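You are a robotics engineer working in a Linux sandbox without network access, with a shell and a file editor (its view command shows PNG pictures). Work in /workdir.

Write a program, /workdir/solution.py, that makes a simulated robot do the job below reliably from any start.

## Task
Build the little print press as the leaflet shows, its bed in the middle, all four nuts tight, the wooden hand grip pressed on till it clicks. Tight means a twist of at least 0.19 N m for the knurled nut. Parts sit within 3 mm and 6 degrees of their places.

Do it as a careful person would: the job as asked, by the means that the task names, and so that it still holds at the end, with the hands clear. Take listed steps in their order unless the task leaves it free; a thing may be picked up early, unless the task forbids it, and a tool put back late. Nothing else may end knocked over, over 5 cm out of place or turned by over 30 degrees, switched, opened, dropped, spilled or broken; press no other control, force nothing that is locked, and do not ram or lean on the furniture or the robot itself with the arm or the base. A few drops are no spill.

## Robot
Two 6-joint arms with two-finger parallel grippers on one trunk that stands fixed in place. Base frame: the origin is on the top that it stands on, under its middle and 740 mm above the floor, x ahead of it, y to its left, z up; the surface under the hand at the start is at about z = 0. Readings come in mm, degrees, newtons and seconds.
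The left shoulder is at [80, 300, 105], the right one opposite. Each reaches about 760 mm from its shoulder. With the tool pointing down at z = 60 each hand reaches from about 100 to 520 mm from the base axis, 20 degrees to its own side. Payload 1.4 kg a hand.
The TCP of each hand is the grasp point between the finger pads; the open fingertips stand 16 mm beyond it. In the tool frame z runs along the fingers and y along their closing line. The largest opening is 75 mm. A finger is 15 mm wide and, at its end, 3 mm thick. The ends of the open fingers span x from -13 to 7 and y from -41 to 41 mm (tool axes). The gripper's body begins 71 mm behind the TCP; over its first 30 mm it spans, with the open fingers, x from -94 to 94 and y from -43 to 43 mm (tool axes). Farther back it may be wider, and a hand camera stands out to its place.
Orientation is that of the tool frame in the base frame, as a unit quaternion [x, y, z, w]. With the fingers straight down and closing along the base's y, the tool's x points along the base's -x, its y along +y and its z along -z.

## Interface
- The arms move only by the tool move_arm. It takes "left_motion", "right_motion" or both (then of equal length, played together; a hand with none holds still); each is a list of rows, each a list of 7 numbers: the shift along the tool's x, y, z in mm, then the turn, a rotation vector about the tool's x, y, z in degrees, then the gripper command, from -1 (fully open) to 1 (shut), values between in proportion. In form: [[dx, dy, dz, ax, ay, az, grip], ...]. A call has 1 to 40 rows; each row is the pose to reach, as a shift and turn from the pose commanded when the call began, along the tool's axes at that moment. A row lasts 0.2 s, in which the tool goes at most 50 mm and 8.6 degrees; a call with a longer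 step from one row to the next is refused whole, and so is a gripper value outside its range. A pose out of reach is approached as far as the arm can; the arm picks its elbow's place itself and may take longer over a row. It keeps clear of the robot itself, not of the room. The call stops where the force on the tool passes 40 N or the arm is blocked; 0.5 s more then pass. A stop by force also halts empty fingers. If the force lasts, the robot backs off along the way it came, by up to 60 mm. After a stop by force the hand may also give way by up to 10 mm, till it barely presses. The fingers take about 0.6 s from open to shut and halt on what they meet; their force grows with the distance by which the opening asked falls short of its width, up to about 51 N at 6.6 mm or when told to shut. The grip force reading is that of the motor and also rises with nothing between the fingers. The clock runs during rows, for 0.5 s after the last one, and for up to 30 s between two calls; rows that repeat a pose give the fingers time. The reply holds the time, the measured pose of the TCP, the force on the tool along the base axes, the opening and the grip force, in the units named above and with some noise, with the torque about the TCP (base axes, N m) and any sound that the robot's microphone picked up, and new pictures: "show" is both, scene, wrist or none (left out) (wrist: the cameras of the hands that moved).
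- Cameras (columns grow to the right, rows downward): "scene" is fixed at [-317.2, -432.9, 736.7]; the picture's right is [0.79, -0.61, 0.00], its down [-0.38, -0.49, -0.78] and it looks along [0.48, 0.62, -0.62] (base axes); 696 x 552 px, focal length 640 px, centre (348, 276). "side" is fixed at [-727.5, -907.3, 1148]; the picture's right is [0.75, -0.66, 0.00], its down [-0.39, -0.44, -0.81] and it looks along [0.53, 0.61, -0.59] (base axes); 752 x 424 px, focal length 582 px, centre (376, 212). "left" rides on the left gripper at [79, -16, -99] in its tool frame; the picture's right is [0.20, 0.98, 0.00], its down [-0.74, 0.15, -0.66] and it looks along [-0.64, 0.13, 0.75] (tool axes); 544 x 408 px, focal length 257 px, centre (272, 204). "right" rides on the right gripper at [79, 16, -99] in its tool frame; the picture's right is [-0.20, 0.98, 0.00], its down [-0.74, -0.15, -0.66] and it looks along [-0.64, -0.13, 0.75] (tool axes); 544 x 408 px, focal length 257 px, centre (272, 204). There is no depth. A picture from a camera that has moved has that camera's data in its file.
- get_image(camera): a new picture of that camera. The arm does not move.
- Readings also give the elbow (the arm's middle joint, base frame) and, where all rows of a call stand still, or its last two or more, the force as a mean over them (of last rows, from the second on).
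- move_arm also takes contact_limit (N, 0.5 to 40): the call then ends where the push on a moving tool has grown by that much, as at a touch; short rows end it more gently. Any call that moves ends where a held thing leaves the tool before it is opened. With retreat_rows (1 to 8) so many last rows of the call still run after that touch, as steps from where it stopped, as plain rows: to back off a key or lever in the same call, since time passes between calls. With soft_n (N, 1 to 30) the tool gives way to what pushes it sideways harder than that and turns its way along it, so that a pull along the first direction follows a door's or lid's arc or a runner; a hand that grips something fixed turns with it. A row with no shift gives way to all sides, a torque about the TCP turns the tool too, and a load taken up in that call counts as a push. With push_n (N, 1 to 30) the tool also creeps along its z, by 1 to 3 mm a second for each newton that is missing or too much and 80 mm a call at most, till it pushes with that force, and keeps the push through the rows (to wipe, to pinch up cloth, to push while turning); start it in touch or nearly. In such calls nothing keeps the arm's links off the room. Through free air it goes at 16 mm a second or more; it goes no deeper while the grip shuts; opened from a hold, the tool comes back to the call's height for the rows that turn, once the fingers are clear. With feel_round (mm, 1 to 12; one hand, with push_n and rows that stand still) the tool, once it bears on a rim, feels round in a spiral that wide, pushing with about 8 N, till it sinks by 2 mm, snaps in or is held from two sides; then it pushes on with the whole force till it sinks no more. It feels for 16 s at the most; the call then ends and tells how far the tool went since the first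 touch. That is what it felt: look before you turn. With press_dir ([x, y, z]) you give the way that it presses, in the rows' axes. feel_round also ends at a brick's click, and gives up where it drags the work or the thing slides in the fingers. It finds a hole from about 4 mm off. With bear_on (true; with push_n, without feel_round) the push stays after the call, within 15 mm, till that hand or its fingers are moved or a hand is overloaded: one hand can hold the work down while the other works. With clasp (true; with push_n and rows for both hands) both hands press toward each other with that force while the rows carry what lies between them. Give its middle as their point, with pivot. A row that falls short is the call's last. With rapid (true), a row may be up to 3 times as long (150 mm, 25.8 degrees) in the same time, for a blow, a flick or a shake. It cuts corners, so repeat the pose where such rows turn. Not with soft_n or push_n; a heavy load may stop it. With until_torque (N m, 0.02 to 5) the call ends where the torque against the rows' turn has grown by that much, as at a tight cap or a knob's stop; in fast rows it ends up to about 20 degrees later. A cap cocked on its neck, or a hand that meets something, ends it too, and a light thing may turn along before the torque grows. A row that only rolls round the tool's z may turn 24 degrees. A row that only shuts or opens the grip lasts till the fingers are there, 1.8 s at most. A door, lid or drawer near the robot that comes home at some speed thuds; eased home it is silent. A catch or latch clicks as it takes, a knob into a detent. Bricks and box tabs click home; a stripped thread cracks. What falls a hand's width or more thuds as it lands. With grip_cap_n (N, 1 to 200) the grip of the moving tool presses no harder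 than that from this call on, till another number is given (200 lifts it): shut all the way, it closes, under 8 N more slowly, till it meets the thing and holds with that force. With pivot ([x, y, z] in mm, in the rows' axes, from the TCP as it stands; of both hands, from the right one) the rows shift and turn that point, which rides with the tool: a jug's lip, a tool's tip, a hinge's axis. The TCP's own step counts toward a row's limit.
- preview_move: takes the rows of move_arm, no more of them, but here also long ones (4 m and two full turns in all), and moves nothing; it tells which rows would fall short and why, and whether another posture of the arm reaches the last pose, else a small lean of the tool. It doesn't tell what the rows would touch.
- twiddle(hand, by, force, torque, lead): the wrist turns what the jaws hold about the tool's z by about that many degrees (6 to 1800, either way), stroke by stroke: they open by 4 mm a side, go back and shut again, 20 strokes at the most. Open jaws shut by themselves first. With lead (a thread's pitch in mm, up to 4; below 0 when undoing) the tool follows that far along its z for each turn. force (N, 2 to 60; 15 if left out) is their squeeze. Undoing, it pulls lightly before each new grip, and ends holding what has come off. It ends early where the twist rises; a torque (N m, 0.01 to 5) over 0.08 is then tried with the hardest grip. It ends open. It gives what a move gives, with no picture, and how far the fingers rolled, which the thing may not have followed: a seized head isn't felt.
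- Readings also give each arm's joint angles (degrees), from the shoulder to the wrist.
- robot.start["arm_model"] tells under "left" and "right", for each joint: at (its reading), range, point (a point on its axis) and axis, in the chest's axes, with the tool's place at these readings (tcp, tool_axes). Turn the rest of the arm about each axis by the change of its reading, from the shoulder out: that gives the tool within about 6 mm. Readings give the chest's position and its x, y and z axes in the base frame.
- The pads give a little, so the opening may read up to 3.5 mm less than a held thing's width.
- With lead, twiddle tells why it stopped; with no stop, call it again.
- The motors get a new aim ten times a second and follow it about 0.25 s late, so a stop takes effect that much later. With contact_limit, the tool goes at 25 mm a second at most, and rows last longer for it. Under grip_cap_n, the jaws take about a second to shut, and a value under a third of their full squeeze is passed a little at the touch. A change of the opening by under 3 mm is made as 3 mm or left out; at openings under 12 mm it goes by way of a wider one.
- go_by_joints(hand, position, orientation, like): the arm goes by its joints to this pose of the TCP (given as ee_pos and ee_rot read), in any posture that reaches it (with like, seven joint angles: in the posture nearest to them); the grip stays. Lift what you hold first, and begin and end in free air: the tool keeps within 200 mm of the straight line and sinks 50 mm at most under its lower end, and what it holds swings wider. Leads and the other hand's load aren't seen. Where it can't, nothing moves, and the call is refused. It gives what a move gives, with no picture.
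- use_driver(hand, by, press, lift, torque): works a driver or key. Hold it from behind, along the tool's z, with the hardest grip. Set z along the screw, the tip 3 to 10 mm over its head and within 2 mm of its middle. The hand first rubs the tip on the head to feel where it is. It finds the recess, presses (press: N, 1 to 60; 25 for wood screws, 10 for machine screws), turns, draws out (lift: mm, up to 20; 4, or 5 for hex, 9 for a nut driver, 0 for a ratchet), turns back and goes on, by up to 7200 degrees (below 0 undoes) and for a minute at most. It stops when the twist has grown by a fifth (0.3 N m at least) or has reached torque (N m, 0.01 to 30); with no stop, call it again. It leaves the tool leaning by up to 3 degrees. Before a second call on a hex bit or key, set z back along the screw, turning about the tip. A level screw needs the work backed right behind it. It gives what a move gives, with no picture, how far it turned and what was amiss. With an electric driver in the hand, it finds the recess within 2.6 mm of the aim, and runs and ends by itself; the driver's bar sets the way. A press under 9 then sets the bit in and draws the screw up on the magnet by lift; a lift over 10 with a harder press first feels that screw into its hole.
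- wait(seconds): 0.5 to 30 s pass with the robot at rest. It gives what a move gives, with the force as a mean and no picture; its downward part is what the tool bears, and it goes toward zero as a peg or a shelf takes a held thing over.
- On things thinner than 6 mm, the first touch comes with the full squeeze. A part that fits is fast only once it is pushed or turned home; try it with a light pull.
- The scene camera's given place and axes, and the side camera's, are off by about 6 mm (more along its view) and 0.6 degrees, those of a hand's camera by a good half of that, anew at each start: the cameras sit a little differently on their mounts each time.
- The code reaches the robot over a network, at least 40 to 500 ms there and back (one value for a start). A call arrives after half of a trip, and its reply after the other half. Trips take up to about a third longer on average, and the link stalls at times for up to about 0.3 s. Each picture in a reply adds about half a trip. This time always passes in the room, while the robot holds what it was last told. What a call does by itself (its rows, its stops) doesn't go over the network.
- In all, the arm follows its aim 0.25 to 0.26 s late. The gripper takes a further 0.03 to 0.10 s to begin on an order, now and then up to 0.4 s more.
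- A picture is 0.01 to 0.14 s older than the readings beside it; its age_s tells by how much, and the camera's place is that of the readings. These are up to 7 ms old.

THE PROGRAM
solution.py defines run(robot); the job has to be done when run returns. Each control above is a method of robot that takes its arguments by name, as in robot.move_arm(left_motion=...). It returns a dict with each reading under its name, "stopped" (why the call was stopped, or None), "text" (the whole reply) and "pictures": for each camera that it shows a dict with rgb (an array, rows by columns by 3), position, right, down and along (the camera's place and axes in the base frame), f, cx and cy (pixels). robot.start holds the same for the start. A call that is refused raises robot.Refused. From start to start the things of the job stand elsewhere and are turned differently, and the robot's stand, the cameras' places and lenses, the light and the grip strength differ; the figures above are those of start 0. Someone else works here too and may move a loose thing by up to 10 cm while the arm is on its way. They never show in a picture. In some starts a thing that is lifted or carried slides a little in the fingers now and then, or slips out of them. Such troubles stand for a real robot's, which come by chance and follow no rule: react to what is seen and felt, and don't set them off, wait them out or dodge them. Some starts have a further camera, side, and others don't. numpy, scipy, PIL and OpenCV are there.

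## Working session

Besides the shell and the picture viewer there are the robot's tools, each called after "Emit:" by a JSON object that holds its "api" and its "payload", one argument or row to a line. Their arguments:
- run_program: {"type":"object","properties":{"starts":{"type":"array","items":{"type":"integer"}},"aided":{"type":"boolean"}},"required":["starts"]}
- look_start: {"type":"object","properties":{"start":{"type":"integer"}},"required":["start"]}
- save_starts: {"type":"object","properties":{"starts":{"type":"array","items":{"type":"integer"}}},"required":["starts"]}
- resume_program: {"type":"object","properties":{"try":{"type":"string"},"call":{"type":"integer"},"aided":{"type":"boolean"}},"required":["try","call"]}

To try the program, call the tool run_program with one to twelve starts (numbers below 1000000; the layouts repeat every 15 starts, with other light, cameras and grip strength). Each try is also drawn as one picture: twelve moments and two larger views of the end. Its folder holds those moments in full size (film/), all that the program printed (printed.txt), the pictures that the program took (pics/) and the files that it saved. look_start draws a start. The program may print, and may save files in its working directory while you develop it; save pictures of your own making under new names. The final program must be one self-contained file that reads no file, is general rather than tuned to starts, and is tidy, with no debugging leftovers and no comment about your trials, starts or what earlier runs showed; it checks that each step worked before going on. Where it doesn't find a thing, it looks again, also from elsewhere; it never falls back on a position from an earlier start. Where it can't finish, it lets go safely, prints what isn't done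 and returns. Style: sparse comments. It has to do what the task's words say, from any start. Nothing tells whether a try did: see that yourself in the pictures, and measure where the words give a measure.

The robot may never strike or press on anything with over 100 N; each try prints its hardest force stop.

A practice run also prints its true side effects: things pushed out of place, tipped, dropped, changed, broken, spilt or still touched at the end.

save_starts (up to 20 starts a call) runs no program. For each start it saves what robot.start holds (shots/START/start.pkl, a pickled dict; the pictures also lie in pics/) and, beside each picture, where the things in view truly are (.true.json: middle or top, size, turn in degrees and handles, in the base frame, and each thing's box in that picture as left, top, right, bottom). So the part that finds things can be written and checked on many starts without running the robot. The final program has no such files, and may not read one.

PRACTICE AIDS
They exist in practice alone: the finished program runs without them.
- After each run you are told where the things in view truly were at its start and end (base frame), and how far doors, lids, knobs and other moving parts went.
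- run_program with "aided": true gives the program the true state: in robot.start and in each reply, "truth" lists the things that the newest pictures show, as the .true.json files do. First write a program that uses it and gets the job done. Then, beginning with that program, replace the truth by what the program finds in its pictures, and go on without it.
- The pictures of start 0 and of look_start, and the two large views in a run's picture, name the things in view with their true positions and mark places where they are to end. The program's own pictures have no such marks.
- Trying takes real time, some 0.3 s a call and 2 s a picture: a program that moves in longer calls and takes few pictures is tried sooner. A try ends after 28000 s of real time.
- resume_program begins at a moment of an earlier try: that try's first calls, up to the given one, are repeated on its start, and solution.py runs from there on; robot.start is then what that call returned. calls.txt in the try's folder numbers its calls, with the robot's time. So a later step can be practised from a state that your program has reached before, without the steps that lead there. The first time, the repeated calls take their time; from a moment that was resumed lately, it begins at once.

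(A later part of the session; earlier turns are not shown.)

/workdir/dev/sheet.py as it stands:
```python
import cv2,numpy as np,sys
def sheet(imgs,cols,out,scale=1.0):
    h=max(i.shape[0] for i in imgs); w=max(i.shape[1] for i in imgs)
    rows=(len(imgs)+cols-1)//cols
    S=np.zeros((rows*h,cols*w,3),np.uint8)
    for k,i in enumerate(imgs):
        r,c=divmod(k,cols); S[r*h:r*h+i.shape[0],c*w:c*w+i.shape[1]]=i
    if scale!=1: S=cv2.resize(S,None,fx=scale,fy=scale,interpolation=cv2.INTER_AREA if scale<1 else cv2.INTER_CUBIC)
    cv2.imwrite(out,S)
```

```bash
cd /workdir && for r in runs/039_start*; do echo "== $r"; grep -E "BED|slide|inspect bed|down bed" $r/out.txt | cut -c1-150; done; ls runs/039_start120 | head -20
```

```text
== runs/039_start120
[423 655] down bed 0.52 [2.01 0.11 0.81] [ 2.8 -0.1  4.1] 0.37
[428 662] inspect bed True [ 1.92 -0.04  0.81] [1.92 0.19 0.89] 0.23
[1311 2071] BED [-0.34  0.8 ]
== runs/039_start121
[339 584] down bed 1.63 [2.25 0.82 2.29] [-0.5 -2.1  3.3] 0.88
[344 594] inspect bed True [-1.51 -0.56  0.61] [1.51 0.71 0.67] 0.10
[1134 2072] BED [-4.24 -3.6 ]
[1145 2095] slide 3.92 [-0.5 -1.3 -0.3]
[1146 2097] slide 1.10 [ 0.6 -0.1  0.7]
[1147 2098] slide 0.35 [0.9 0.3 0.6]
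[1147 2098] slide 0.35 [0.9 0.3 0.6]
[1147 2098] slide 0.35 [0.9 0.3 0.6]
[1158 2123] BED [-0.87  0.45]
== runs/039_start122
[264 425] down bed 0.29 [1.88 0.66 0.51] [0.1 0.4 1.5] 0.30
[269 433] inspect bed True [-1.93  0.42  0.73] [1.93 0.48 0.93] 0.27
[989 1633] BED [-2.97 -2.46]
[999 1649] slide 2.72 [-1.5  2.5  0. ]
[1000 1650] slide 1.51 [ 1.  -1.2  3.6]
[1001 1651] slide 0.65 [ 1.2 -2.5  4.3]
[1002 1652] slide 0.65 [ 1.2 -0.4  2.3]
[1003 1653] slide 0.68 [-1.2  1.2 -0.2]
[1018 1715] BED [-2.08 -1.86]
[1027 1733] slide 1.97 [-0.3  0.7  1.5]
[1028 1734] slide 0.72 [ 1.4 -0.9  5.1]
[1029 1735] slide 0.38 [ 0.8 -1.3  4.4]
[1029 1735] slide 0.38 [ 0.8 -1.3  4.4]
[1029 1735] slide 0.38 [ 0.8 -1.3  4.4]
[1043 1763] BED [-2.26 -1.84]
== runs/039_start123
[288 427] down bed 0.27 [1.51 0.61 0.41] [-0.1  0.5  1.3] 0.22
[293 434] inspect bed True [-1.52  0.52  0.36] [1.52 0.63 0.46] 0.65
== runs/039_start124
[300 552] down bed 1.60 [3.26 0.65 2.21] [0.3 0.5 1.7] 0.78
[308 565] down bed 1.03 [1.19 0.48 1.16] [ 0.2 -0.2  1.2] 0.30
[313 575] inspect bed True [-0.55 -0.58  0.84] [0.55 0.6  0.98] 0.89
[1110 2087] BED [-2.37 -2.45]
[1119 2109] slide 2.41 [ 1.2 -2.   4.1]
[1120 2110] slide 1.88 [ 1.3 -1.8  2.7]
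[1121 2112] slide 1.45 [-0.9  0.  -0.6]
[1122 2113] slide 0.94 [ 0.7 -1.4  2. ]
[1123 2114] slide 0.24 [ 1.8 -1.1  1.8]
[1134 2142] BED [-2.   -2.77]
[1145 2167] slide 2.39 [ 1.  -0.4 -0.1]
[1146 2169] slide 1.35 [ 1.3 -0.9  1.9]
[1147 2170] slide 1.14 [ 1.6 -1.   0.9]
[1148 2171] slide -0.38 [ 2.5 -1.4 -0.1]
[1148 2171] slide -0.38 [ 2.5 -1.4 -0.1]
[1158 2194] BED [-1.75 -0.79]
== runs/039_start125
[495 943] down bed 1.15 [1.64 0.6  1.5 ] [ 0.2 -0.3  2. ] 0.45
[500 952] inspect bed True [-1.2   0.6   0.46] [1.2  0.76 0.49] 0.08
[1246 2241] BED [-2.69 -1.41]
[1256 2260] slide 2.05 [ 0.2 -0.4  1.2]
[1257 2261] slide 1.04 [ 1.  -0.8  0.7]
[1258 2262] slide 0.84 [ 1.6 -0.7  1.5]
[1259 2263] slide 0.33 [ 0.9 -1.   0.6]
[1259 2263] slide 0.33 [ 0.9 -1.   0.6]
[1269 2286] BED [-2.26 -0.93]
== runs/039_start126
[351 603] down bed 0.55 [1.26 0.08 0.72] [-0.4  1.7  1.8] 0.22
[356 611] inspect bed True [-1.5   0.07  0.54] [1.5  0.11 0.61] 0.15
[1182 2099] BED [-2.66 -2.65]
[1193 2122] slide 2.65 [-0.5  1.   0.2]
[1194 2124] slide 1.49 [ 1.6 -1.8  3.2]
[1195 2125] slide 0.67 [ 1.2 -1.4  3. ]
[1196 2126] slide 0.48 [ 1.4 -1.4  4.4]
[1197 2128] slide -0.01 [ 1.6 -0.3  3.3]
[1208 2154] BED [-2.37 -2.26]
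[1219 2177] slide 2.32 [-0.8  0.7  0. ]
[1220 2179] slide 1.22 [ 0.2 -1.3  0.7]
[1221 2180] slide 0.02 [-0.5 -2.1  0. ]
[1221 2180] slide 0.02 [-0.5 -2.1  0. ]
[1221 2180] slide 0.02 [-0.5 -2.1  0. ]
[1232 2206] BED [-0.75 -0.44]
== runs/039_start127
[272 409] down bed 0.80 [0.19 0.26 0.82] [ 1.3  0.7 -1.7] 0.16
[277 416] inspect bed True [-0.32 -0.3   0.62] [0.32 0.41 0.74] 0.16
[1065 1622] BED [-0.92  0.23]
== runs/039_start128
[315 504] down bed 0.20 [1.41 0.43 0.34] [-0.3  0.4  1.5] 0.18
[320 512] inspect bed True [-1.55 -0.39  0.73] [1.55 0.4  0.75] 0.35
[1052 1745] BED [-2.37 -1.49]
[1063 1769] slide 1.93 [ 0.  -1.2  2.7]
[1064 1770] slide 1.26 [ 1.  -1.1  4.7]
[1065 1771] slide 0.66 [0.  0.5 1.8]
[1066 1773] slide 0.76 [0.7 0.7 2.1]
[1067 1774] slide 0.18 [0.5 0.  1.3]
[1079 1798] BED [-2.35 -1.34]
[1090 1822] slide 1.85 [-1.   2.2 -0.6]
[1091 1823] slide 0.96 [ 0.7 -1.   6.5]
[1092 1824] slide 0.75 [ 1.6 -2.3  4.1]
[1093 1826] slide 0.64 [ 1.2 -1.3  4.9]
[1094 1827] slide 0.65 [ 1.2 -1.6  4.4]
[1107 1852] BED [-1.95 -1.15]
== runs/039_start132
[293 452] down bed 0.43 [0.57 0.55 0.61] [-0.5 -0.6  0.8] 0.26
[298 459] inspect bed True [ 0.56 -0.42  0.88] [0.56 0.52 0.95] 0.10
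[1117 1763] BED [0.   1.34]
== runs/039_start133
[273 519] down bed 0.51 [0.37 0.19 0.75] [0.2 1.4 1.7] 0.38
[278 528] inspect bed True [-0.26  0.04  0.45] [0.26 0.14 0.48] 0.36
[1404 2803] BED [-0.56 -0.66]
== runs/039_start134
[252 464] down bed 1.03 [2.07 0.44 1.38] [ 0.1 -0.9  1.5] 0.45
[257 474] inspect bed True [-0.6  -0.2   0.43] [0.61 0.34 0.44] 0.21
[1062 2005] BED [-3.12 -2.58]
[1071 2025] slide 2.85 [0.6 0.  2.7]
[1072 2026] slide 1.78 [0.6 1.7 4.2]
[1073 2028] slide 1.07 [0.8 1.1 3.9]
[1074 2029] slide -0.61 [0.7 1.7 2.9]
[1075 2030] slide -0.22 [ 0.5 -0.3  1.8]
[1085 2050] BED [-2.91 -2.63]
[1095 2072] slide 2.77 [-0.4 -0.4  3.3]
[1096 2073] slide 1.60 [1.8 1.5 3.7]
[1097 2074] slide -0.27 [1.3 0.5 4. ]
[1097 2074] slide -0.27 [1.3 0.5 4. ]
[1097 2074] slide -0.27 [1.3 0.5 4. ]
[1107 2094] BED [-3.16 -2.88]
[1116 2114] slide 3.02 [0.3 0.1 1. ]
[1117 2116] slide 0.93 [2.4 1.3 3.2]
[1118 2117] slide 0.30 [1.2 0.8 1.8]
[1118 2117] slide 0.30 [1.2 0.8 1.8]
[1118 2117] slide 0.30 [1.2 0.8 1.8]
[1128 2137] BED [-2.82 -2.42]
[1138 2158] slide 2.62 [-0.9  0.2  2. ]
[1139 2159] slide 0.72 [0.7 0.7 5.3]
[1140 2161] slide 0.90 [1.2 0.4 1.6]
[1141 2162] slide 0.31 [1.  0.5 3.8]
[1141 2162] slide 0.31 [1.  0.5 3.8]
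[1151 2182] BED [-1.92 -1.52]
calls.txt
film
film.png
fits.pkl
log.pkl
out.txt
pics
printed.txt
solution.py
states
views
```

```bash
cd /workdir && cat src/g_plan.py
```

```text
# ---------------------------------------------------------------- choosing grips and views

STANDOFF, LIFT, PLAY, CLAMP = 70.0, 36.0, 7.0, 58.0
HAND_CORNERS = np.array([(85, 0, -107, 24), (-90, 0, -63, 1)])


def way_in(kind, seat):
    """The direction (base axes) from which a part comes to its seat, and from how far."""
    if kind is WHEEL:
        return seat[:3, 0], kind.entry + 22
    return UP, POST_TOP + 17 - seat[2, 3] - kind.shape.bounds()[0][2]


class Reach:
    """The ways in which an arm can hold a part at one place; moves are the steps to and from it."""

    def __init__(self, arm, kind, at, room, moves, opening, grips, turns, margin):
        self.arm, self.kind, self.at, self.room, self.moves, self.opening = arm, kind, at, room, moves, opening
        self.turns, self.margin, self.hands = turns, 0.3 if grips else margin, [hand_balls(arm.sign, opening)] * len(moves)
        self.grips = grips or [grip for _, grip in kind.grips]
        tools = at @ np.array([m for m, _ in turns]) @ np.array(self.grips)[:, None]
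        aloft = (tools[..., 2, :] @ np.c_[HAND_CORNERS[:, :3], np.ones(len(HAND_CORNERS))].T > HAND_CORNERS[:, 3]).all(2)
        spare = np.zeros(aloft.shape)
        spare[aloft] = np.min([arm.leeway(before @ tools[aloft] @ after) for before, after in moves], 0)
        self.costs = np.where(spare > 2.3 * self.margin, np.maximum(0, 12 - spare) / 5 + [cost for _, cost in turns], np.inf)
        for tool in arm.failed:
            self.costs += 4 * np.exp(-(((tools - tool) / (0.4, 0.4, 0.4, 20)) ** 2).sum((2, 3)))
        self.bounds, self.checked = self.costs.min(1), {}

    def cost(self, g, t):
        if (g, t) not in self.checked:
            least, tool = np.inf if np.isfinite(self.costs[g, t]) else -np.inf, self.at @ self.turns[t][0] @ self.grips[g]
            for (before, after), hand in zip(self.moves, self.hands):
                if least > self.margin:
                    least = min(least, self.room.clearance(joints(self.arm.foot, before @ tool @ after), hand))
            self.checked[g, t] = self.costs[g, t] + max(0, 6 - least) / 2.5 if least > self.margin else np.inf
        return self.checked[g, t]

    def possible(self):
        return any(np.isfinite(self.best(g)[0]) for g in np.flatnonzero(np.isfinite(self.bounds)))

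    def best(self, g):
        """The cost of grip g here, and the part's turn that goes with it."""
        best = np.inf, None
        for t in np.argsort(self.costs[g]):
            if self.costs[g, t] < best[0] and self.cost(g, t) < best[0]:
                best = self.cost(g, t), self.turns[t][0]
        self.bounds[g] = best[0]
        return best


def on_table(arm, kind, at, room, grips=None, pinch=0, turns=None, opening=None):
    """In a pinch the hand stands off less; it may lean, so that the part tilts as it is gripped (1), or come less open (2)."""
    same, turns, standoff = np.eye(4), turns or kind.turns, 48 if pinch else STANDOFF
    if pinch and not kind.rolls:
        neck, leans = shift(z=kind.shape.bounds()[1][2] - 8), (0, 10, -10, 18, -18, 25, -25) if pinch == 1 else (0, 8, -8)
        turns = [(m @ neck @ turn(0, lean) @ inv(neck), cost + abs(lean) / 5) for m, cost in turns for lean in leans]
    moves = [(same, shift(z=-d)) for d in (0, 18, 38, standoff)] + [(shift(z=d), same) for d in (LIFT / 2, LIFT)]
    opening = opening or min(OPEN, kind.width + 2 * (PLAY, PLAY + 2, PLAY / 2)[pinch])
    reach = Reach(arm, kind, at, room, moves, opening, grips, turns, 0.6 if pinch else 1.3)
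    reach.pinch, reach.standoff, reach.seat, reach.rest = pinch, standoff, None, kind
    reach.hands[3] = hand_balls(arm.sign, OPEN)
    return reach


def on_press(arm, kind, base, seat, room, grips=None, pinch=0):
    way, rise = way_in(kind, seat)
    moves = [(shift(*(base.at[:3, :3] @ way * d)), np.eye(4)) for d in np.linspace(0, rise, int(rise / 22) + 2)]
    reach = Reach(arm, kind, base.at @ seat, room, moves, kind.width + 7, grips, kind.turns, 0.6 if pinch else 1.3)
    reach.seat = seat
    return reach


Move = collections.namedtuple("Move", "cost grip source take goal put")


def best_move(pairs, limit=np.inf):
    """The cheapest way from a source to a goal, among these pairs of reaches."""
    best = None
    options = [(kind_cost + a.bounds[g] + b.bounds[g], i, g) for i, (a, b) in enumerate(pairs)
               for g, (kind_cost, _) in enumerate(a.kind.grips)]
    for bound, i, g in sorted(options):
        if bound >= limit:
            break
        (source, goal), (cost, grip) = pairs[i], pairs[i][0].kind.grips[g]
        for reach in sorted((goal, source), key=lambda reach: len(reach.turns)):
            if cost + source.bounds[g] + goal.bounds[g] < limit:
                reach.best(g)
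        if cost + source.bounds[g] + goal.bounds[g] < limit:
            limit = cost + source.bounds[g] + goal.bounds[g]
            best = Move(limit, grip, source, source.best(g)[1], goal, goal.best(g)[1])
    return best


def free_places(scene, thing, kind):
    """Poses on bare table for a thing that is to lie as this kind, those near the middle first."""
    room = scene.room(scene.arms[0], [thing], parked=True)
    middle = np.array([260, np.clip((scene.base.at[1, 3] + thing.at[1, 3]) / 4, -120, 120)])
    spots = itertools.product(range(100, 460, 30), range(-420, int(min(421, scene.left_edge - 120)), 30))
    for x, y in sorted(spots, key=lambda p: np.linalg.norm(p - middle)):
        for yaw in (0,) if kind.period <= 20 else RNG.permutation(np.arange(0, 360, 30))[:5]:
            at = flat(x, y, kind.rise, yaw)
            if room.gaps_to(placed(at, kind.hull[::3])).min() > 18 and room.gaps_to(np.array([(x, y, 10, 20.0)])).min() > 10:
                yield at


def seat_goals(scene, things, seats, pinch):
    rooms = {arm: scene.room(arm, things, parked=True) for arm in scene.arms}
    return {arm: [on_press(arm, things[0].kind, scene.base, seat, rooms[arm], pinch=pinch) for seat in seats] for arm in rooms}


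def turn_goals(scene, thing, kind, count=16):
    """Places to put a fallen part down at, turned in the hand so that it lies nearer to the right way up."""
    rooms, goals = {arm: scene.room(arm, [thing], parked=True) for arm in scene.arms}, {arm: [] for arm in scene.arms}
    rest = next(other for other in [kind.family] + kind.family.tumbles if other.flips == kind.flips - 1)
    ways, onward = kind.ways_down(rest), turn_goals(scene, thing, rest, 4) if rest.flips else None
    for at in itertools.islice(free_places(scene, thing, rest), 0, 3 * count, 3):
        there = [on_table(arm, rest, at, rooms[arm]) for arm in rooms] if onward else []
        move = best_move([(reach, goal) for reach in there for goal in onward[reach.arm]], 8)
        extra = 0 if onward is None else move.cost if move else 8
        for arm in rooms:
            goals[arm].append(on_table(arm, kind, at, rooms[arm], turns=[(m, cost + extra) for m, cost in ways]))
            goals[arm][-1].rest = rest
    return goals


def plan(scene, things, goals, pinch):
    """The next move for one of these things: to a goal if possible, else to a place that leads on to one."""
    kind = things[0].kind
    rooms = {(arm, thing): scene.room(arm, [thing], parked=True) for arm in scene.arms for thing in things}
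    sources = {key: on_table(key[0], kind, key[1].at, room, pinch=pinch) for key, room in rooms.items()}
    for (arm, thing), source in sources.items():
        source.thing = thing
    best = best_move([(source, goal) for source in sources.values() for goal in goals[source.arm]])
    if best and kind.flips:
        return best
    limit = best.cost - 3 if best else np.inf
    givers = {key for key, source in sources.items() if source.possible()}
    takers = {arm: [goal for goal in goals[arm] if goal.possible()] for arm in scene.arms}
    for thing in things:
        arms = [arm for arm in scene.arms if (arm, thing) in givers]
        for count, at in enumerate(free_places(scene, thing, kind) if arms and any(takers.values()) else ()):
            if limit < 1.5 or count > (30 if best else 120):
                break
            there = [on_table(arm, kind, at, rooms[arm, thing]) for arm in scene.arms if arm in arms or takers[arm]]
            onward = best_move([(reach, goal) for reach in there for goal in takers[reach.arm]], limit)
            first = onward and best_move([(sources[r.arm, thing], r) for r in there if r.arm in arms], limit - onward.cost)
            if first:
                best, limit = first, first.cost + onward.cost - 0.3
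    return best


def axle_sides(scene):
    """The seats of the brass roller that leave its long axle where the hand grip can best be put on."""
    costs, real = [], scene.things
    for brass, wheel in zip(BRASS.seats, WHEEL.seats):
        scene.things = [thing for thing in real if thing.kind.family not in (BRASS, YOKE, NUT, WHEEL)]
        for kind, seat in [(BRASS, brass)] + [(kind, seat) for kind in (YOKE, NUT) for seat in kind.seats]:
            scene.things.append(Thing(kind, seat, scene.base))
        reaches = [on_press(arm, WHEEL, scene.base, wheel, scene.room(arm, parked=True), pinch=1) for arm in scene.arms]
        cost = min(reach.best(g)[0] + WHEEL.grips[g][0] for reach in reaches for g in range(len(WHEEL.grips)))
        scene.things.append(Thing(WHEEL, wheel, scene.base))
        costs.append(min(cost, 50) + min([option[0] for option in clamps(scene, wheel)] + [50]))
    scene.things = real
    note("axle sides", costs)  #D
    return [seat for seat, cost in zip(BRASS.seats, costs) if cost < min(costs) + 2]


def longest_stroke(scene, nut):
    """An arm and its tool poses, from the nut's centre, for the longest clockwise turn of a nut on its post."""
    options, centre = [], shift(*nut.at[:3, 3])
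    for arm in scene.arms:
        room, hand = scene.room(arm, [nut], parked=True), hand_balls(arm.sign, NUT.width + 14)
        bearing = np.degrees(np.arctan2(*(centre[:3, 3] - arm.foot)[1::-1]))
        for cost, grip in NUT.grips:
            tools = np.array([turn(2, bearing + yaw) @ grip for yaw in range(110, -111, -10)])
            spare = np.minimum(*(arm.leeway(centre @ shift(z=z) @ tools) for z in (-8, 10)))
            good = [s > 4 and room.clearance(joints(arm.foot, centre @ shift(z=-5) @ tool), hand) > 1.5 for s, tool in zip(spare, tools)]
            runs, count = ndimage.label(good)
            for run in range(1, count + 1):
                steps = np.flatnonzero(runs == run)
                extra = max(0, len(steps) - 17) // 2
                steps = steps[extra:len(steps) - extra]
                options.append((len(steps) - 1.5 * cost + (apart(arm.at, centre)[0] < 100), arm, tools[steps]))
    _, arm, tools = max(options, key=lambda option: option[0], default=(0, None, ()))
    if len(tools) < 3:
        raise Trouble("no way to turn the nut")
    return arm, tools


def clamps(scene, seat):
    """Arms and tool poses, from the wheel's seat, that have the yoke and the wheel between the fingers."""
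    options, frame = [], scene.base.at @ seat
    for arm in scene.arms:
        room, hand = scene.room(arm, parked=True), hand_balls(arm.sign, CLAMP)
        for side, pitch, lean, depth in itertools.product((1, -1), range(-15, 61, 15), (0, 8, 16), (6, 10, 14, 17)):
            attitude = turn(1, lean) @ pointing(90 * side, pitch)
            tip = carry(pointing(90 * side, pitch), (-1, 0, -depth)) + (13, 0, 0)
            tool = shift(*(tip - carry(attitude, (1, 20 * np.sign(attitude[0, 1]), 16)))) @ attitude
            path = [frame @ tool @ shift(z=-d) for d in (0, 15, 40)]
            if arm.leeway(np.array(path)).min() > 4:
                spare = min(room.clearance(q, hand) for q in joints(arm.foot, np.array(path)))
                if spare > 1:
                    options.append((depth / 4 + lean / 8 + max(0, 3 - spare) + abs(pitch - 10) / 40, arm, tool))
    return sorted(options, key=lambda option: option[0])


def bed_views(scene):
    """For each end of the bed an arm and joint angles that show it from across, so that its height hardly matters."""
    bed, rooms = scene.of(BED)[0], {arm: scene.room(arm, parked=True) for arm in scene.arms}
    for side in (1, -1):
        end, options = bed.at @ shift(side * BED.size / 2, 0, 8), []
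        for arm, yaw, pitch, far in itertools.product(scene.arms, range(0, 360, 15), (0, 15, 30), (85, 60)):
            tool = shift(*end[:3, 3]) @ pointing(yaw, pitch) @ shift(-35, 0, -far)
            eye = (inv(end) @ tool @ arm.mount)[:3, 3]
            if arm.leeway(tool) > 5:
                options.append((abs(side * eye[0] / eye[2] - 0.1) + pitch / 200 - far / 500, arm, joints(arm.foot, tool)))
        options.sort(key=lambda option: option[0])
        yield from itertools.islice(((arm, q) for _, arm, q in options if rooms[arm].clearance(q, arm.hand(OPEN)) > 10), 1)


class Survey:
    """Chooses postures that show the parts of the table that have not been seen lately."""

    def __init__(self, scene):
        self.scene = scene
        cells = np.array([(x, y, 8.0) for x in range(-90, 700, 25) for y in range(-900, 901, 25) if np.hypot(x - 60, abs(y) - 300) < 640])
        self.cells = cells[scene.trunk[0].distance(cells) > 12]
        self.wanted, self.postures, self.clear = np.ones(len(self.cells)), {}, {}
        for arm in scene.arms:
            qs = RNG.uniform((-105, -45, -25, 40, -60, -108), (105, 25, 65, 82, 60, 108), (3500, 6))
            tools = np.array([frames(arm.foot, q)[-1] for q in qs])
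            keep = (tools[:, 2, 3] > 150) & (tools[:, 2, 3] < 280) & (tools[:, 2, 2] < -0.65) & (arm.leeway(tools) > 5)
            self.postures[arm] = qs[keep], tools[keep] @ arm.mount
            view = View(scene.robot.start["pictures"][arm.side])
            view.camera = arm.at @ arm.mount
            arm.mask(view)
            self.clear[arm] = view, cv2.erode(view.free, np.ones((55, 55)), borderValue=0)
            view.rgb = view.tint = view.smooth = view.grain = view.linear = None  #D

    def shown(self, arm, cameras):
        """For each camera pose, which cells lie near enough, well clear of the fingers and not behind the robot."""
        view, clear = self.clear[arm]
        eyes = np.float32(cameras[:, None, :3, 3])
        points = (np.float32(self.cells) - eyes) @ np.float32(cameras[:, :3, :3])
        return (lookup(clear, view.project(points), cv2.INTER_NEAREST) > 0) & ((points ** 2).sum(2) < 325 ** 2)

    def next_view(self):
        scene = self.scene

        def around(point, radius):
            return np.exp(-(np.linalg.norm(self.cells - point, axis=1) / radius) ** 2)

        missing = scene.missing()
        weights = around(np.median([t.at[:3, 3] for t in scene.things if t.sure] or [(280, 0, 0)], 0), 430)
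        weights += 15 * np.max([around(spot, 35) for kind, spot in scene.hints if kind in missing] + [0 * weights], 0)
        for thing in scene.things:
            if not thing.sure or thing.evidence <= 0.8:
                weights += 15 * around(thing.at[:3, 3], 35) + 2 * around(thing.at[:3, 3], 110) * (not thing.sure)
        weights *= scene.within_reach(self.cells)
        for shape, at in scene.leaflet.obstacles():
            weights *= shape.distance(carry(inv(at), self.cells)) > 0
        options = []
        for arm in scene.arms:
            qs, cameras = self.postures[arm]
            scores = self.shown(arm, cameras) @ (weights * self.wanted) * RNG.uniform(0.9, 1, len(qs))
            scores *= (cameras[:, 1, 3] > scene.right_edge() + 150) / (1 + np.abs(qs - arm.q).max(1) / 400)
            options += [(scores[i], arm, qs[i]) for i in np.argsort(-scores)[:150]]
        rooms = {arm: scene.room(arm, parked=True) for arm in scene.arms}
        for _, arm, q in sorted(options, key=lambda option: -option[0]):
            if rooms[arm].clearance(q, arm.hand(OPEN)) > 18:
                return arm, q
        return None

    def mark(self, arm, view):
        shown = self.shown(arm, view.camera[None])[0]
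        clear = view.shows(carry(inv(view.camera), self.cells))
        self.wanted[shown] *= np.where(clear[shown], 0.12, 0.4)

    def start_over(self):
        self.wanted[:], self.scene.hints = 1, []
```

```bash
cd /workdir && cat src/b_parts.py; cat src/e_arm.py
```

```text
# ---------------------------------------------------------------- the kit

PLATE, POST_TOP = 14.0, 109.0
THREAD, LEAD, TIGHT = 7.5, 1.25, 0.42
POST_X, POST_Y, FORK_X, FORK_Y = 52.0, 28.0, 31.2, 64.9
SIGNS = list(itertools.product((1, -1), repeat=2))


def base_shape():
    shape = Shape("black").slab(69.3, 89.5, 1.5, PLATE, 4)
    floor, top = PLATE + 21.8, PLATE + 34.6
    fork = ((-8.2, PLATE), (8.2, PLATE), (8.2, top), (3.6, top), (3.6, floor), (-3.6, floor), (-3.6, top), (-8.2, top))
    for sx, sy in SIGNS:
        x, y = sx * POST_X, sy * POST_Y
        shape.rod((x, y, 0), 2, 3.95, PLATE + 1, POST_TOP - 3, 4, False).ring((x, y, POST_TOP), 2, 3.0, 14)
        shape.solid((x, y, POST_TOP - 1.5), (3.3, 3.3, 1.5), 2, False)
        x, y = sx * FORK_X, sy * FORK_Y
        shape.solid((x, y, (PLATE + floor) / 2), (2.4, 8.2, (floor - PLATE) / 2))
        for side in (1, -1):
            shape.solid((x, y + side * 5.9, (PLATE + top) / 2), (2.4, 2.3, (top - PLATE) / 2))
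            shape.loop([(x + side * 2.4, y + dy, z) for dy, z in fork], 5)
    return shape


def block_shape(colour, height, notch):
    shape = Shape(colour).solid((0, 0, (height - notch) / 2), (40, 8, (height - notch) / 2))
    cut = [(4.6, height), (4.6, height - notch), (-4.6, height - notch), (-4.6, height)] if notch else []
    shape.prism([(-39.85, 0), (39.85, 0), (39.85, height)] + cut + [(-39.85, height)], 7.88, 2.5)
    for side in (1, -1):
        if notch:
            shape.solid((side * 22.3, 0, height - notch / 2), (17.7, 8, notch / 2))
        shape.ring((side * POST_Y, 0, height), 2, 4.7, 20).ring((side * POST_Y, 0, 0), 2, 4.7, 20)
    return shape


def roller_shape(colour, radius, face, half, pin, back, front):
    shape = Shape(colour).rod((0, 0, 0), 0, radius, 1 - half, half - 1, 5).solid((0, 0, 0), (half, face, face), 0, False)
    for side, end in ((-1, back), (1, front)):
        shape.ring((side * half, 0, 0), 0, face, int(14 + 2 * radius)).ring((side * end, 0, 0), 0, pin - 0.7, 8)
        shape.rod((0, 0, 0), 0, pin, *sorted((side * half, side * end)), 3, False)
    return shape


def bed_shape():
    return Shape("clay").slab(85.8, 27.75, 0, 8).loop([(30.8, 18.6, 8), (-30.8, 18.6, 8), (-30.8, -18.6, 8), (30.8, -18.6, 8)])


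def lino_shape():
    shape = Shape("grey").slab(29.9, 17.9, 0, 8, 2)
    shape.painted[0] = False
    return shape.solid((0, 0, 7.6), (29.95, 17.95, 0.45))


def nut_shape():
    shape = Shape("black", 0.35).rod((0, 0, 0), 2, 12.45, 6, 16, 2).solid((0, 0, 3), (8, 8, 3), 2)
    shape.ring((0, 0, 16), 2, 12.45, 46).ring((0, 0, 6), 2, 12.45, 46).ring((0, 0, 0), 2, 8, 16)
    shape.twins = np.array([carry(turn(2, angle), (radius, 0, 16)) for angle in range(0, 360, 20) for radius in (6.8, 10.2)])
    return shape.ring((0, 0, 16), 2, 4.5, 10).ring((0, 0, 0), 2, 4.5, 10)


def wheel_shape():
    shape = Shape("walnut", 0.4).rod((0, 0, 0), 0, 26, -8.5, 8.5, 2).ring((-8.5, 0, 0), 0, 4.1, 16)
    shape.rod((0, 0, 0), 0, 9.8, 8.5, 12.3, 2, False).ring((12.3, 0, 0), 0, 9.8, 20)
    return shape.ring((-8.5, 0, 0), 0, 26, 50).ring((8.5, 0, 0), 0, 26, 50)


def rack_shape():
    """The board and cradles round the brass roller."""
    shape = Shape().solid((0, 20, 2.5), (73, 106, 2.5))
    for side, (y, x) in itertools.product((1, -1), ((-60, 50), (0, 50), (55, 32), (105, 32))):
        shape.solid((side * x, y, 13), (4, 8, 13))
    return shape


class Kind:
    """A sort of part in one way of lying. Its x runs along it, and the fingers close along its y.

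    along, lows: where the fingertips may take it. turns: the turns that leave it as it was.
    perches: the heights of its origin on its stand. seats: its places on the base. entry: how
    far from its seat it first meets its guides. flips: the turns in a hand that it takes to set it upright.
    plain: how much better its outline has to match, because other things have much the same.
    """

    def __init__(self, name, shape, count=1, perches=(), width=0, along=(0,), lows=(), turns=((0, 0), (180, 0)),
                 seats=(), entry=0.0, stand=None, flips=0, plain=0.0):
        self.name, self.shape, self.count, self.perches, self.width = name, shape, count, perches, width
        self.seats, self.entry, self.stand, self.home, self.slots = seats, entry, stand, self, (0,)
        self.family, self.frame, self.tumbles, self.flips, self.plain = self, np.eye(4), [], flips, plain
        self.turns = [(turn(2, yaw) @ turn(0, roll), abs(roll) / 20) for yaw, roll in turns]
        self.rolls = any(roll for yaw, roll in turns)
        self.period = min([yaw for yaw, roll in turns if yaw] + [360])
        self.size, self.rise = np.ptp(shape.bounds(), axis=0).max(), max(0.0, -shape.bounds()[0][2])
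        self.span = min(self.size / 2, 45) if self.size > 55 else 0
        self.core, self.hull = shape.core(), shape.hull()
        self.grips = []
        for yaw in (0, 180) if self.period == 360 else (0,):
            for s, low, pitch in itertools.product(along, lows, range(-70, 71, 5) if flips else PITCHES):
                attitude = pointing(yaw, pitch)
                tips = carry(attitude, [(7.5, 0, 16), (-5, 0, 16), (-17, 0, 2)])[:, 2].min()
                grip = shift(s - 10 * attitude[0, 2], 0, low - tips) @ attitude
                cost = abs(s - along[0]) / 18 + abs(low - lows[0]) / 7 + (abs(pitch - 10) / (50 if flips else 22)) ** 1.5
                self.grips.append((cost, grip))
        self.grips.sort(key=lambda option: option[0])

    def tumble(self, rot, flips, along, lows, turns=((0, 0),), colour=None):
        """Add a way in which the part may lie after a fall."""
        low, high = self.shape.moved(rot).bounds()
        frame = shift(*-(low + high)[:2] / 2, -low[2]) @ rot
        kind = Kind(self.name, self.shape.moved(frame), 0, (), high[1] - low[1], along, lows, turns, flips=flips)
        kind.family, kind.frame = self, frame
        if colour:
            kind.shape.colour, kind.shape.painted = colour, np.ones_like(kind.shape.painted)
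        self.tumbles.append(kind)

    def ways_down(self, rest):
        """Poses in which a held part can be let go to lie as rest, in the axes of that, each with its cost."""
        links = [np.eye(4)] if rest is self else [rest.frame @ m @ inv(self.frame) for m, _ in self.family.turns]
        links = {tuple(link[2, :3].round(2) + 0): link for link in links if abs(link[2, 1]) < 0.01}
        points, ways = np.vstack(self.shape.cages()), []
        for link, tilt in itertools.product(links.values(), range(-80, 81, 5 if self.flips else 10)):
            level, tilted = carry(link, points), carry(link @ turn(1, tilt), points)
            pivot = tilted[:, 2].argmin()
            lever = carry(link, self.core.mean(0)) - level[pivot]
            balance = np.degrees(np.arctan2(abs(lever @ np.cross(link[:3, 1], UP)), lever[2])) + 1e-3
            # A plate can only be turned past its edge if it is let go a little above the table.
            for height in (0, 12, 24) if abs(tilt) > 55 else (0,):
                if abs(tilt) < max(balance - 10, 1):
                    way = shift(*(level - tilted)[pivot, :2], height - rest.rise - tilted[pivot, 2]) @ link @ turn(1, tilt)
                    ways += [(m @ way, cost + 3 * (tilt / balance) ** 2 + abs(tilt) / 10 + height / 12) for m, cost in rest.turns]
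        return ways


PITCHES = (-45, -30, -20, -10, 0, 8, 15, 22, 30, 40, 50)
ROLLS = (0, 15, -15, 30, -30)
ROLLING = tuple(itertools.product((0, 180), ROLLS))
EITHER_WAY, ROUND = ((0, 0), (180, 0)), tuple((yaw, 0) for yaw in range(0, 360, 20))
BLOCK_ALONG = (0, 8, -8, 16, -16)


def block_seats(level):
    return [flat(side * POST_X, 0, PLATE + level, 90) for side in (1, -1)]


BASE = Kind("press base", base_shape())
LEAFLET = Shape().solid((45, 0, 177), (55, 222, 133)).solid((55, 0, 17), (45, 222, 27))
SHORT = Kind("short bearing block", block_shape("teal", 21.9, 8.7), 2, (), 16, BLOCK_ALONG, (10, 13),
             seats=block_seats(0), entry=POST_TOP - PLATE)
GUIDE = Kind("white guide roller", roller_shape("white", 5.6, 4.9, 28.1, 3.0, 38, 38), 2, (11, 21), 12, (0, 10, -10), (-3.5,),
             ROLLING, [flat(0, side * FORK_Y, PLATE + 24.2, 0) for side in (1, -1)], 16.5)
STEEL = Kind("steel roller", roller_shape("grey", 12.9, 12.2, 43, 3.9, 61, 61), 1, (22,), 26, (0, 7, -7, 14), (-8, -6),
             ROLLING, [flat(0, 0, PLATE + 17.2, 0)], 17.5)
BED = Kind("bed", bed_shape(), 1, (13,), 56, (0, 15, -15, 30, -30, 42, -42, 48, -48), (-2.5, 2),
           seats=[flat(0, 0, PLATE + 30.2, 90)], entry=4.5, stand=Shape().solid((0, 0, 6.5), (60, 22, 6.5)))
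LINO = Kind("lino block", lino_shape(), 1, (), 36, (0, 10, -10), (4.5,),
            seats=[flat(0, 0, PLATE + 35.2, 90)], entry=3, plain=0.12)
TALL = Kind("tall bearing block", block_shape("red", 38.4, 8.4), 2, (), 16, BLOCK_ALONG, (16, 22, 27),
            seats=block_seats(22), entry=POST_TOP - PLATE - 22)
BRASS = Kind("brass roller", roller_shape("brass", 12.9, 12.2, 43, 3.9, 61, 80), 1, (22,), 26, (0, 7, -7, 14, -14), (-8, -6),
             tuple((0, roll) for roll in ROLLS), [flat(0, 0, PLATE + 56.1, yaw) for yaw in (0, 180)], 17.5, rack_shape())
YOKE = Kind("yoke", block_shape("yellow", 19.8, 0), 2, (), 16, BLOCK_ALONG + (22, -22), (4, 7.5, 11),
            seats=block_seats(60.5), entry=POST_TOP - PLATE - 60.5)
NUT = Kind("nut", nut_shape(), 4, (), 25, (0,), (7,), ROUND,
           [shift(sx * POST_X, sy * POST_Y, PLATE + 80.5) for sx, sy in SIGNS], POST_TOP - PLATE - 80.5)
WHEEL = Kind("hand grip", wheel_shape(), 1, (31,), 52, (0,), (-8,), ((0, 0), (0, 30), (0, -30)),
             [flat(side * 71.5, 0, PLATE + 56.1, 90 - 90 * side) for side in (1, -1)], 17,
             Shape().solid((0, 0, 2.5), (28, 33, 2.5)).solid((11.8, 0, 8), (2, 26, 7)).solid((-11.8, 0, 8), (2, 26, 7)))
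GUIDE.home, GUIDE.slots = BRASS, (55, 105)
STEEL.home, STEEL.slots = BRASS, (-60,)
# How short of their seats these are let go, and how much more is allowed.
STOPS = {NUT: (THREAD, 3.0), WHEEL: (1.5, 3.5)}
BEARERS = {LINO: BED, WHEEL: BRASS}
BED_ENDS = Kind("bed", BED.shape, 1, (), 56, (79, -79, 70, -70), (2, 5.5))
PARTS = (SHORT, GUIDE, STEEL, BED, LINO, TALL, BRASS, YOKE, NUT, WHEEL)

ENDS = (26, -26, 18, -18, 0)
for block in (SHORT, TALL, YOKE):
    block.tumble(turn(0, 90), 2, ENDS, (3,), EITHER_WAY if block is YOKE else ((0, 0),))
    block.tumble(turn(1, 90), 1, (0, 4, -4), (60, 50), EITHER_WAY if block is YOKE else ((0, 0),))
    if block is not YOKE:
        block.tumble(turn(0, 180), 2, ENDS, (block.shape.bounds()[1][2] - 17,), EITHER_WAY)
BED.tumble(turn(0, 180), 1, (70, -70, 55, -55, 30, -30), (1.8,), EITHER_WAY)
LINO.tumble(turn(0, 180), 1, (18, -18, 23, -23, 0), (1.8,), EITHER_WAY, "pale")
NUT.tumble(turn(0, 180), 2, (0,), (3, 6), ROUND)
NUT.tumble(turn(1, 90), 1, (3, 5), (7, 4))
WHEEL.tumble(turn(1, -90), 1, (0,), (2,), ROUND)
WHEEL.tumble(turn(1, 90), 1, (0,), (5,), ROUND)
# Paints that can be taken for each other.
ALIKE = (("black",), ("teal",), ("red",), ("yellow", "brass"), ("grey", "white"), ("clay",), ("walnut",), ("pale",))


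# ---------------------------------------------------------------- moving an arm

class Trouble(Exception):
    """A step did not work out."""


class Slip(Trouble):
    """A held part has moved in the fingers or left them."""


# What is unknown of an arm: joint offsets, give under weight, passing errors (degrees), the camera's seat.
ARM_DOUBT = np.r_[np.full(6, 2.2), 0.2, 0.25, 0.8, 0.8, np.full(6, 0.25), 2, 2, 4, np.radians([0.22, 0.22, 0.22])]
PASSING = slice(10, 16)


class Arm:
    """One arm. Poses are true ones unless called read: the errors between them are learnt from pictures."""

    def __init__(self, robot, side, errors):
        self.robot, self.side, self.errors = robot, side, errors
        self.sign = 1 if side == "left" else -1
        self.foot = np.add(robot.start["chest position"], (60, 300 * self.sign, 0))
        self.clicked, self.failed = False, []
        self.take(robot.start)
        self.sent, self.opening, self.load, self.last_seen = self.read, OPEN, None, self.read_q
        self.seat = inv(self.read) @ View(robot.start["pictures"][side]).camera

    def take(self, reply):
        def reading(name):
            return reply[f"{self.side}_{name}"]
        self.read = pose(Rotation.from_quat(reading("ee_rot")).as_matrix(), reading("ee_pos"))
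        self.read_q, self.gap = joints(self.foot, self.read), reading("finger_gap")
        self.twist = reading("moment")[2]
        self.force, self.moment = np.array(reading("force")), np.array(reading("moment"))  #D
        self.clicked |= bool(re.search("heard.*(snap|click)", reply["text"]))

    def error_terms(self, q):
        return np.c_[np.eye(6), np.eye(6)[:, 1:5] * gravity_load(frames(self.foot, q)), np.eye(6)]

    @property
    def q(self):
        return self.read_q + self.error_terms(self.read_q) @ self.errors[:16]

    @property
    def at(self):
        return frames(self.foot, self.q)[-1]

    @property
    def mount(self):
        return self.seat @ exp6(self.errors[16:])

    def leeway(self, tools):
        return leeway(self.foot, joints(self.foot, tools) - (self.q - self.read_q))

    def as_read(self, q):
        read = q
        for _ in range(2):
            read = q - self.error_terms(read) @ self.errors[:16]
        return frames(self.foot, read)[-1]

    def hand(self, gap=None):
        hand = hand_balls(self.sign, self.gap if gap is None else gap)
        return hand._replace(balls=np.vstack([hand.balls, placed(self.load.local, self.load.kind.hull)])) if self.load else hand

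    def body(self, q):
        """The links and the hand as obstacles for the other arm."""
        chain, links = frames(self.foot, q), Shape()
        upper = placed(chain[1], np.array([(0, 0, 65, 42), (0, 0, 130, 38)]))
        for *centre, radius in np.vstack([upper, link_balls(chain)]):
            links.solid(centre, (radius,) * 3, 2)
        return [(links, np.eye(4)), (hand_shape(self.sign, self.gap), chain[-1])]

    def motion(self, reads):
        moves = [log6(inv(self.sent) @ read) for read in reads]
        return {f"{self.side}_motion": [np.r_[x[:3], np.degrees(x[3:]), 1 - 2 * self.opening / OPEN].tolist() for x in moves]}

    def may(self, stops):
        """Ask whether the robot would let the arm go through these joint angles, for its own body."""
        lengths = np.r_[0, np.cumsum(np.abs(np.diff(stops, axis=0)).max(1) + 1e-3)]
        marks = np.unique(np.r_[np.linspace(0, lengths[-1], 20), lengths[-20:]])[1:]
        path = np.transpose([np.interp(marks, lengths, angles) for angles in np.transpose(stops)])
        try:
            return "robot's body" not in self.robot.preview_move(**self.motion(map(self.as_read, path)))["text"]
        except self.robot.Refused:
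            return True

    def play(self, reads, mm=45.0, degrees=8.0, free=True, **options):
        """Go through these read poses. Tells whether the arm got to the end without a stop."""
        path = []
        for read in reads:
            path += between(path[-1] if path else self.sent, read, mm, degrees)
        while path:
            chunk, path = path[:40], path[40:]
            try:
                reply = self.robot.move_arm(**self.motion(chunk), **options)
            except self.robot.Refused as refusal:
                raise Trouble(f"a move was refused: {refusal}") from None
            self.take(reply)
            if reply["stopped"] or "out of reach" in reply["text"]:
                note("  stop", self.side, reply["stopped"], self.force, [t for t in reply["text"].split("\n") if "reach" in t])  #D
                self.sent = self.read
                return False
            self.sent = chunk[-1]
        if free:
            # Part of what the arm fell short by will last: allow for it in the next move.
            short = log6(inv(self.sent) @ self.read)
            self.sent = self.sent @ exp6(short * np.repeat((np.clip(np.linalg.norm(short[:3]) / 3, 0.45, 0.9), 0.45), 3))
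        return True

    def line(self, tool, mm=12.0, degrees=4.0, **options):
        steps = between(self.at, tool, 25, 10)
        return self.play([self.as_read(joints(self.foot, step)) for step in steps], mm, degrees, **options)

    def follow(self, stops, pace=1.0):
        """Go through these joint angles, easing in and out of each."""
        reads = []
        for a, b in zip(stops, stops[1:]):
            if np.any(a != b):
                mm, degrees = apart(frames(self.foot, a)[-1], frames(self.foot, b)[-1])
                n = int(max(mm / 27, degrees / 5.5, np.abs(b - a).max() / 6) / pace) + 2
                reads += [self.as_read(a + (b - a) * (3 - 2 * t) * t * t) for t in np.arange(1, n + 1) / n]
        return self.play(reads)

    def settle(self, tool, tolerance, way=UP, points=((0, 0, 16),), tries=5):
        """Nudge the arm till these points of the tool lie true, above all across the given way."""
        for _ in range(tries):
            off = carry(self.at, points) - carry(tool, points)
            if np.linalg.norm(off - 0.6 * np.outer(off @ way, way), axis=1).max() < tolerance:
                return
            self.line(tool)

    def fingers(self, opening, **options):
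        self.opening = opening
        self.play([self.sent] * 2, free=False, **options)

    def holds(self, kind):
        return -5 < self.gap - kind.width < 4

    def check_hold(self):
        if self.load and not (self.holds(self.load.kind) if self.load.sure else self.gap > 3):
            raise Slip(f"the {self.load.kind.name} has slipped")

    def rest(self):
        self.take(self.robot.wait(seconds=0.5))

    def picture(self):
        self.rest()
        view = View(self.robot.get_image(camera=self.side)["pictures"][self.side])
        view.camera = self.at @ self.mount
        return view

    def mask(self, view):
        """Rule out the hand's own parts in its picture."""
        fingers = [[(x, side * (self.gap / 2 + y), z) for z, front, rear, thick in pair for x in (front, rear) for y in (0, thick + 1)]
                   for side in (1, -1) for pair in zip(FINGER, FINGER[1:])]
        view.cover(view.free, fingers + [list(itertools.product((10, -93), (-52, 52), (-60.5, -90)))], self.at, 3)
```

```bash
cd /workdir && cat runs/039_start134/printed.txt | head -30; ls runs/039_start134/film | head -20; cat dev/ends.py; cat dev/dbg.py | head -120
```

```text
Trouble: no way to take the white guide roller to its place.
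The press is built.
00_0s.png
01_46s.png
02_97s.png
03_203s.png
04_321s.png
05_500s.png
06_692s.png
07_860s.png
08_1057s.png
09_1447s.png
10_1786s.png
11_2188s.png
import sys,cv2,glob; sys.path.insert(0,'/workdir/dev')
from sheet import sheet
ims=[]
for run in sorted(glob.glob(f'/workdir/runs/{sys.argv[1]}*')):
    fs=sorted(glob.glob(run+'/film/*.png')); a,b=cv2.imread(fs[0]),cv2.imread(fs[-1])
    cols=(a.max((0,2))>0).nonzero()[0]
    im=cv2.hconcat([a[:,cols[0]:cols[-1]],b[:,cols[0]:cols[-1]]]); cv2.putText(im,run.split('start')[-1],(5,30),0,1,(0,255,0),2); ims.append(cv2.resize(im,(1008,400)))
sheet(ims,2,'/workdir/v/a.png',float(sys.argv[2]) if len(sys.argv)>2 else .8)
import numpy as np, cv2, os, time, pickle
np.set_printoptions(precision=2,suppress=True,linewidth=200)
class G: scene=None; f=None; n=0; view=None; img=None; quiet=False; calls=0; clock=0; save=True; t0=time.time(); fits=[]; views={}
def fmt(a):
    if isinstance(a,(float,np.floating)): return '%.2f'%a
    return str(a)
def note(*a):
    if G.quiet: return
    if G.f is None: G.f=open('out.txt','w')
    G.f.write('[%d %.0f] '%(G.calls,G.clock)+' '.join(fmt(x) for x in a)+'\n'); G.f.flush()
def flush():
    if G.img is not None and G.save:
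        os.makedirs('views',exist_ok=True); cv2.imwrite('views/%03d.jpg'%G.n,G.img[::-1,::-1],[1,92]); G.img=None
def note_view(view,arm):
    flush(); G.n+=1; G.view=view; G.views[G.n]=dict(camera=view.camera.copy(),free=np.packbits(view.free),tool=arm.at,side=arm.side,gap=arm.gap,call=len(G.spy.L)-1)
    im=(255*(view.rgb[:,:,::-1]/255.)**.8).astype('u1'); G.img=cv2.resize(im,None,fx=2,fy=2,interpolation=cv2.INTER_CUBIC)
    note('view',G.n,arm.side,'tcp',arm.at[:3,3],'gap',arm.gap,'q',arm.read_q.round())
def note_fit(tag,kind,fit):
    import sol
    at=fit.view.camera@fit.seen
    G.fits.append((tag,kind.name,fit.quality,fit.colour,fit.share,at)); keep_fit(tag,kind,fit)
    note('  ',tag,kind.name,'q %.2f c %.2f s %.2f'%(fit.quality,fit.colour,fit.share),at[:3,3].round(1),'yaw %.1f'%sol.heading(at),'far %.0f'%np.linalg.norm(fit.seen[:3,3]))
    if G.img is not None and (tag!='anew' or fit.quality>.55):
        col=(0,255,0) if fit.quality>.62 else (255,0,255)
        for q in sol.Outline(fit.view,fit.shape,fit.seen,fit.others).uv: cv2.circle(G.img,tuple(np.int32(np.round(((q+.5)*2-.5)*16))),9,col,-1,cv2.LINE_AA,4)
class Spy:
    def __init__(s,robot): G.spy=s; s.r=robot; s.start=robot.start; s.Refused=robot.Refused; s.L=[]; s.out=open('log.pkl','wb'); s.add(('start',{},robot.start))
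    def add(s,x): pickle.dump(x,s.out); s.out.flush(); s.L.append(None)
    def __getattr__(s,name):
        def call(**k):
            r=getattr(s.r,name)(**k); G.calls+=1; G.clock=r.get('clock',G.clock); s.add((name,k,r))
            snd=[l for l in r['text'].split('\n') if 'sound' in l or 'hear' in l or 'microphone' in l]
            if snd: note('SOUND',snd)
            return r
        return call
    def save(s): flush(); pickle.dump((G.views,G.kept),open('fits.pkl','wb'))
def keep_fit(tag,kind,fit):
    import sol
    names={id(k.shape):('shape',k.name) for k in (sol.BASE,)+sol.PARTS}; names.update({id(k.stand):('stand',k.name) for k in sol.PARTS if k.stand})
    held=any(a.load and a.load.kind is kind and sol.apart(a.load.at,fit.view.camera@fit.guess)[0]<12 for a in G.scene.arms) if G.scene else False
    G.kept.append((G.n,tag,kind.name,fit.quality,fit.seen,fit.view.camera.copy(),dict(guess=fit.guess,prior=fit.prior,held=held,own=kind.family is kind,others=[(names.get(id(s)),a) for s,a in fit.others])))
G.kept=[]
def _consts():
    import sol
    return {k.name:k for k in (sol.BASE,sol.FINGERS)+sol.PARTS}
def note_state(job):
    G.scene=job.scene
    if G.quiet: return
    C=_consts(); ids={id(v):k for k,v in C.items()}; ids[id(job.robot)]='robot'
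    class P(pickle.Pickler):
        def persistent_id(s,o): return ids.get(id(o))
    os.makedirs('states',exist_ok=True); lf=job.scene.leaflet; poses,lf.poses=lf.poses,None
    P(open('states/%d.pkl'%G.calls,'wb')).dump(job); lf.poses=poses
def load_state(path,robot):
    import sol
    C=_consts(); C['robot']=robot
    class U(pickle.Unpickler):
        def persistent_load(s,k): return C[k]
    job=U(open(path,'rb')).load(); sc=job.scene; sc.leaflet.poses=sol.Leaflet().poses
    for a in sc.arms: slot=sc.slots[a.side]; a.errors=sc.state[slot[0]:slot[-1]+1]
    for t in sc.things:
        if not hasattr(t,'anchor'): t.anchor=np.zeros((6,sol.UNKNOWNS))
    if not hasattr(job,'bed_slack'): job.bed_slack=1.2
    G.calls=int(os.path.basename(path)[:-4]); return job
class Dropper(Spy):
    "practice only: lets a carried part go at a random moment"
    def __init__(s,robot,p,kinds=None):
        Spy.__init__(s,robot); s.p=p; s.kinds=kinds; s.rng=np.random.default_rng(int(sum(robot.start['left_ee_pos'])*100)); s.count={}
    def move_arm(s,**k):
        import sol
        plain=Spy.__getattr__(s,'move_arm'); key=[n for n in k if n.endswith('_motion')][0]; rows=k[key]
        arm=G.scene and G.scene.arms[key[0]=='r']
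        if not (arm and arm.load and arm.gap>3 and len(k)==1 and len(rows)>7 and np.linalg.norm(rows[-1][:3])>90): return plain(**k)
        name=arm.load.kind.name
        if s.count.get(name,0)>=arm.load.kind.family.count or (s.kinds and name not in s.kinds) or s.rng.random()>s.p: return plain(**k)
        s.count[name]=s.count.get(name,0)+1
        i=int(s.rng.integers(1,len(rows)-2)); g=1-2*min(75,arm.gap+14)/75
        plain(**{key:rows[:i]+[r[:6]+[g] for r in rows[i:i+2]]+[rows[i+1][:6]+[g]]})
        r=dict(plain(**{key:[[0]*6+[1]]*2})); r['stopped']='test drop'
        note('DROP',name,r[arm.side+'_ee_pos']); return r
```

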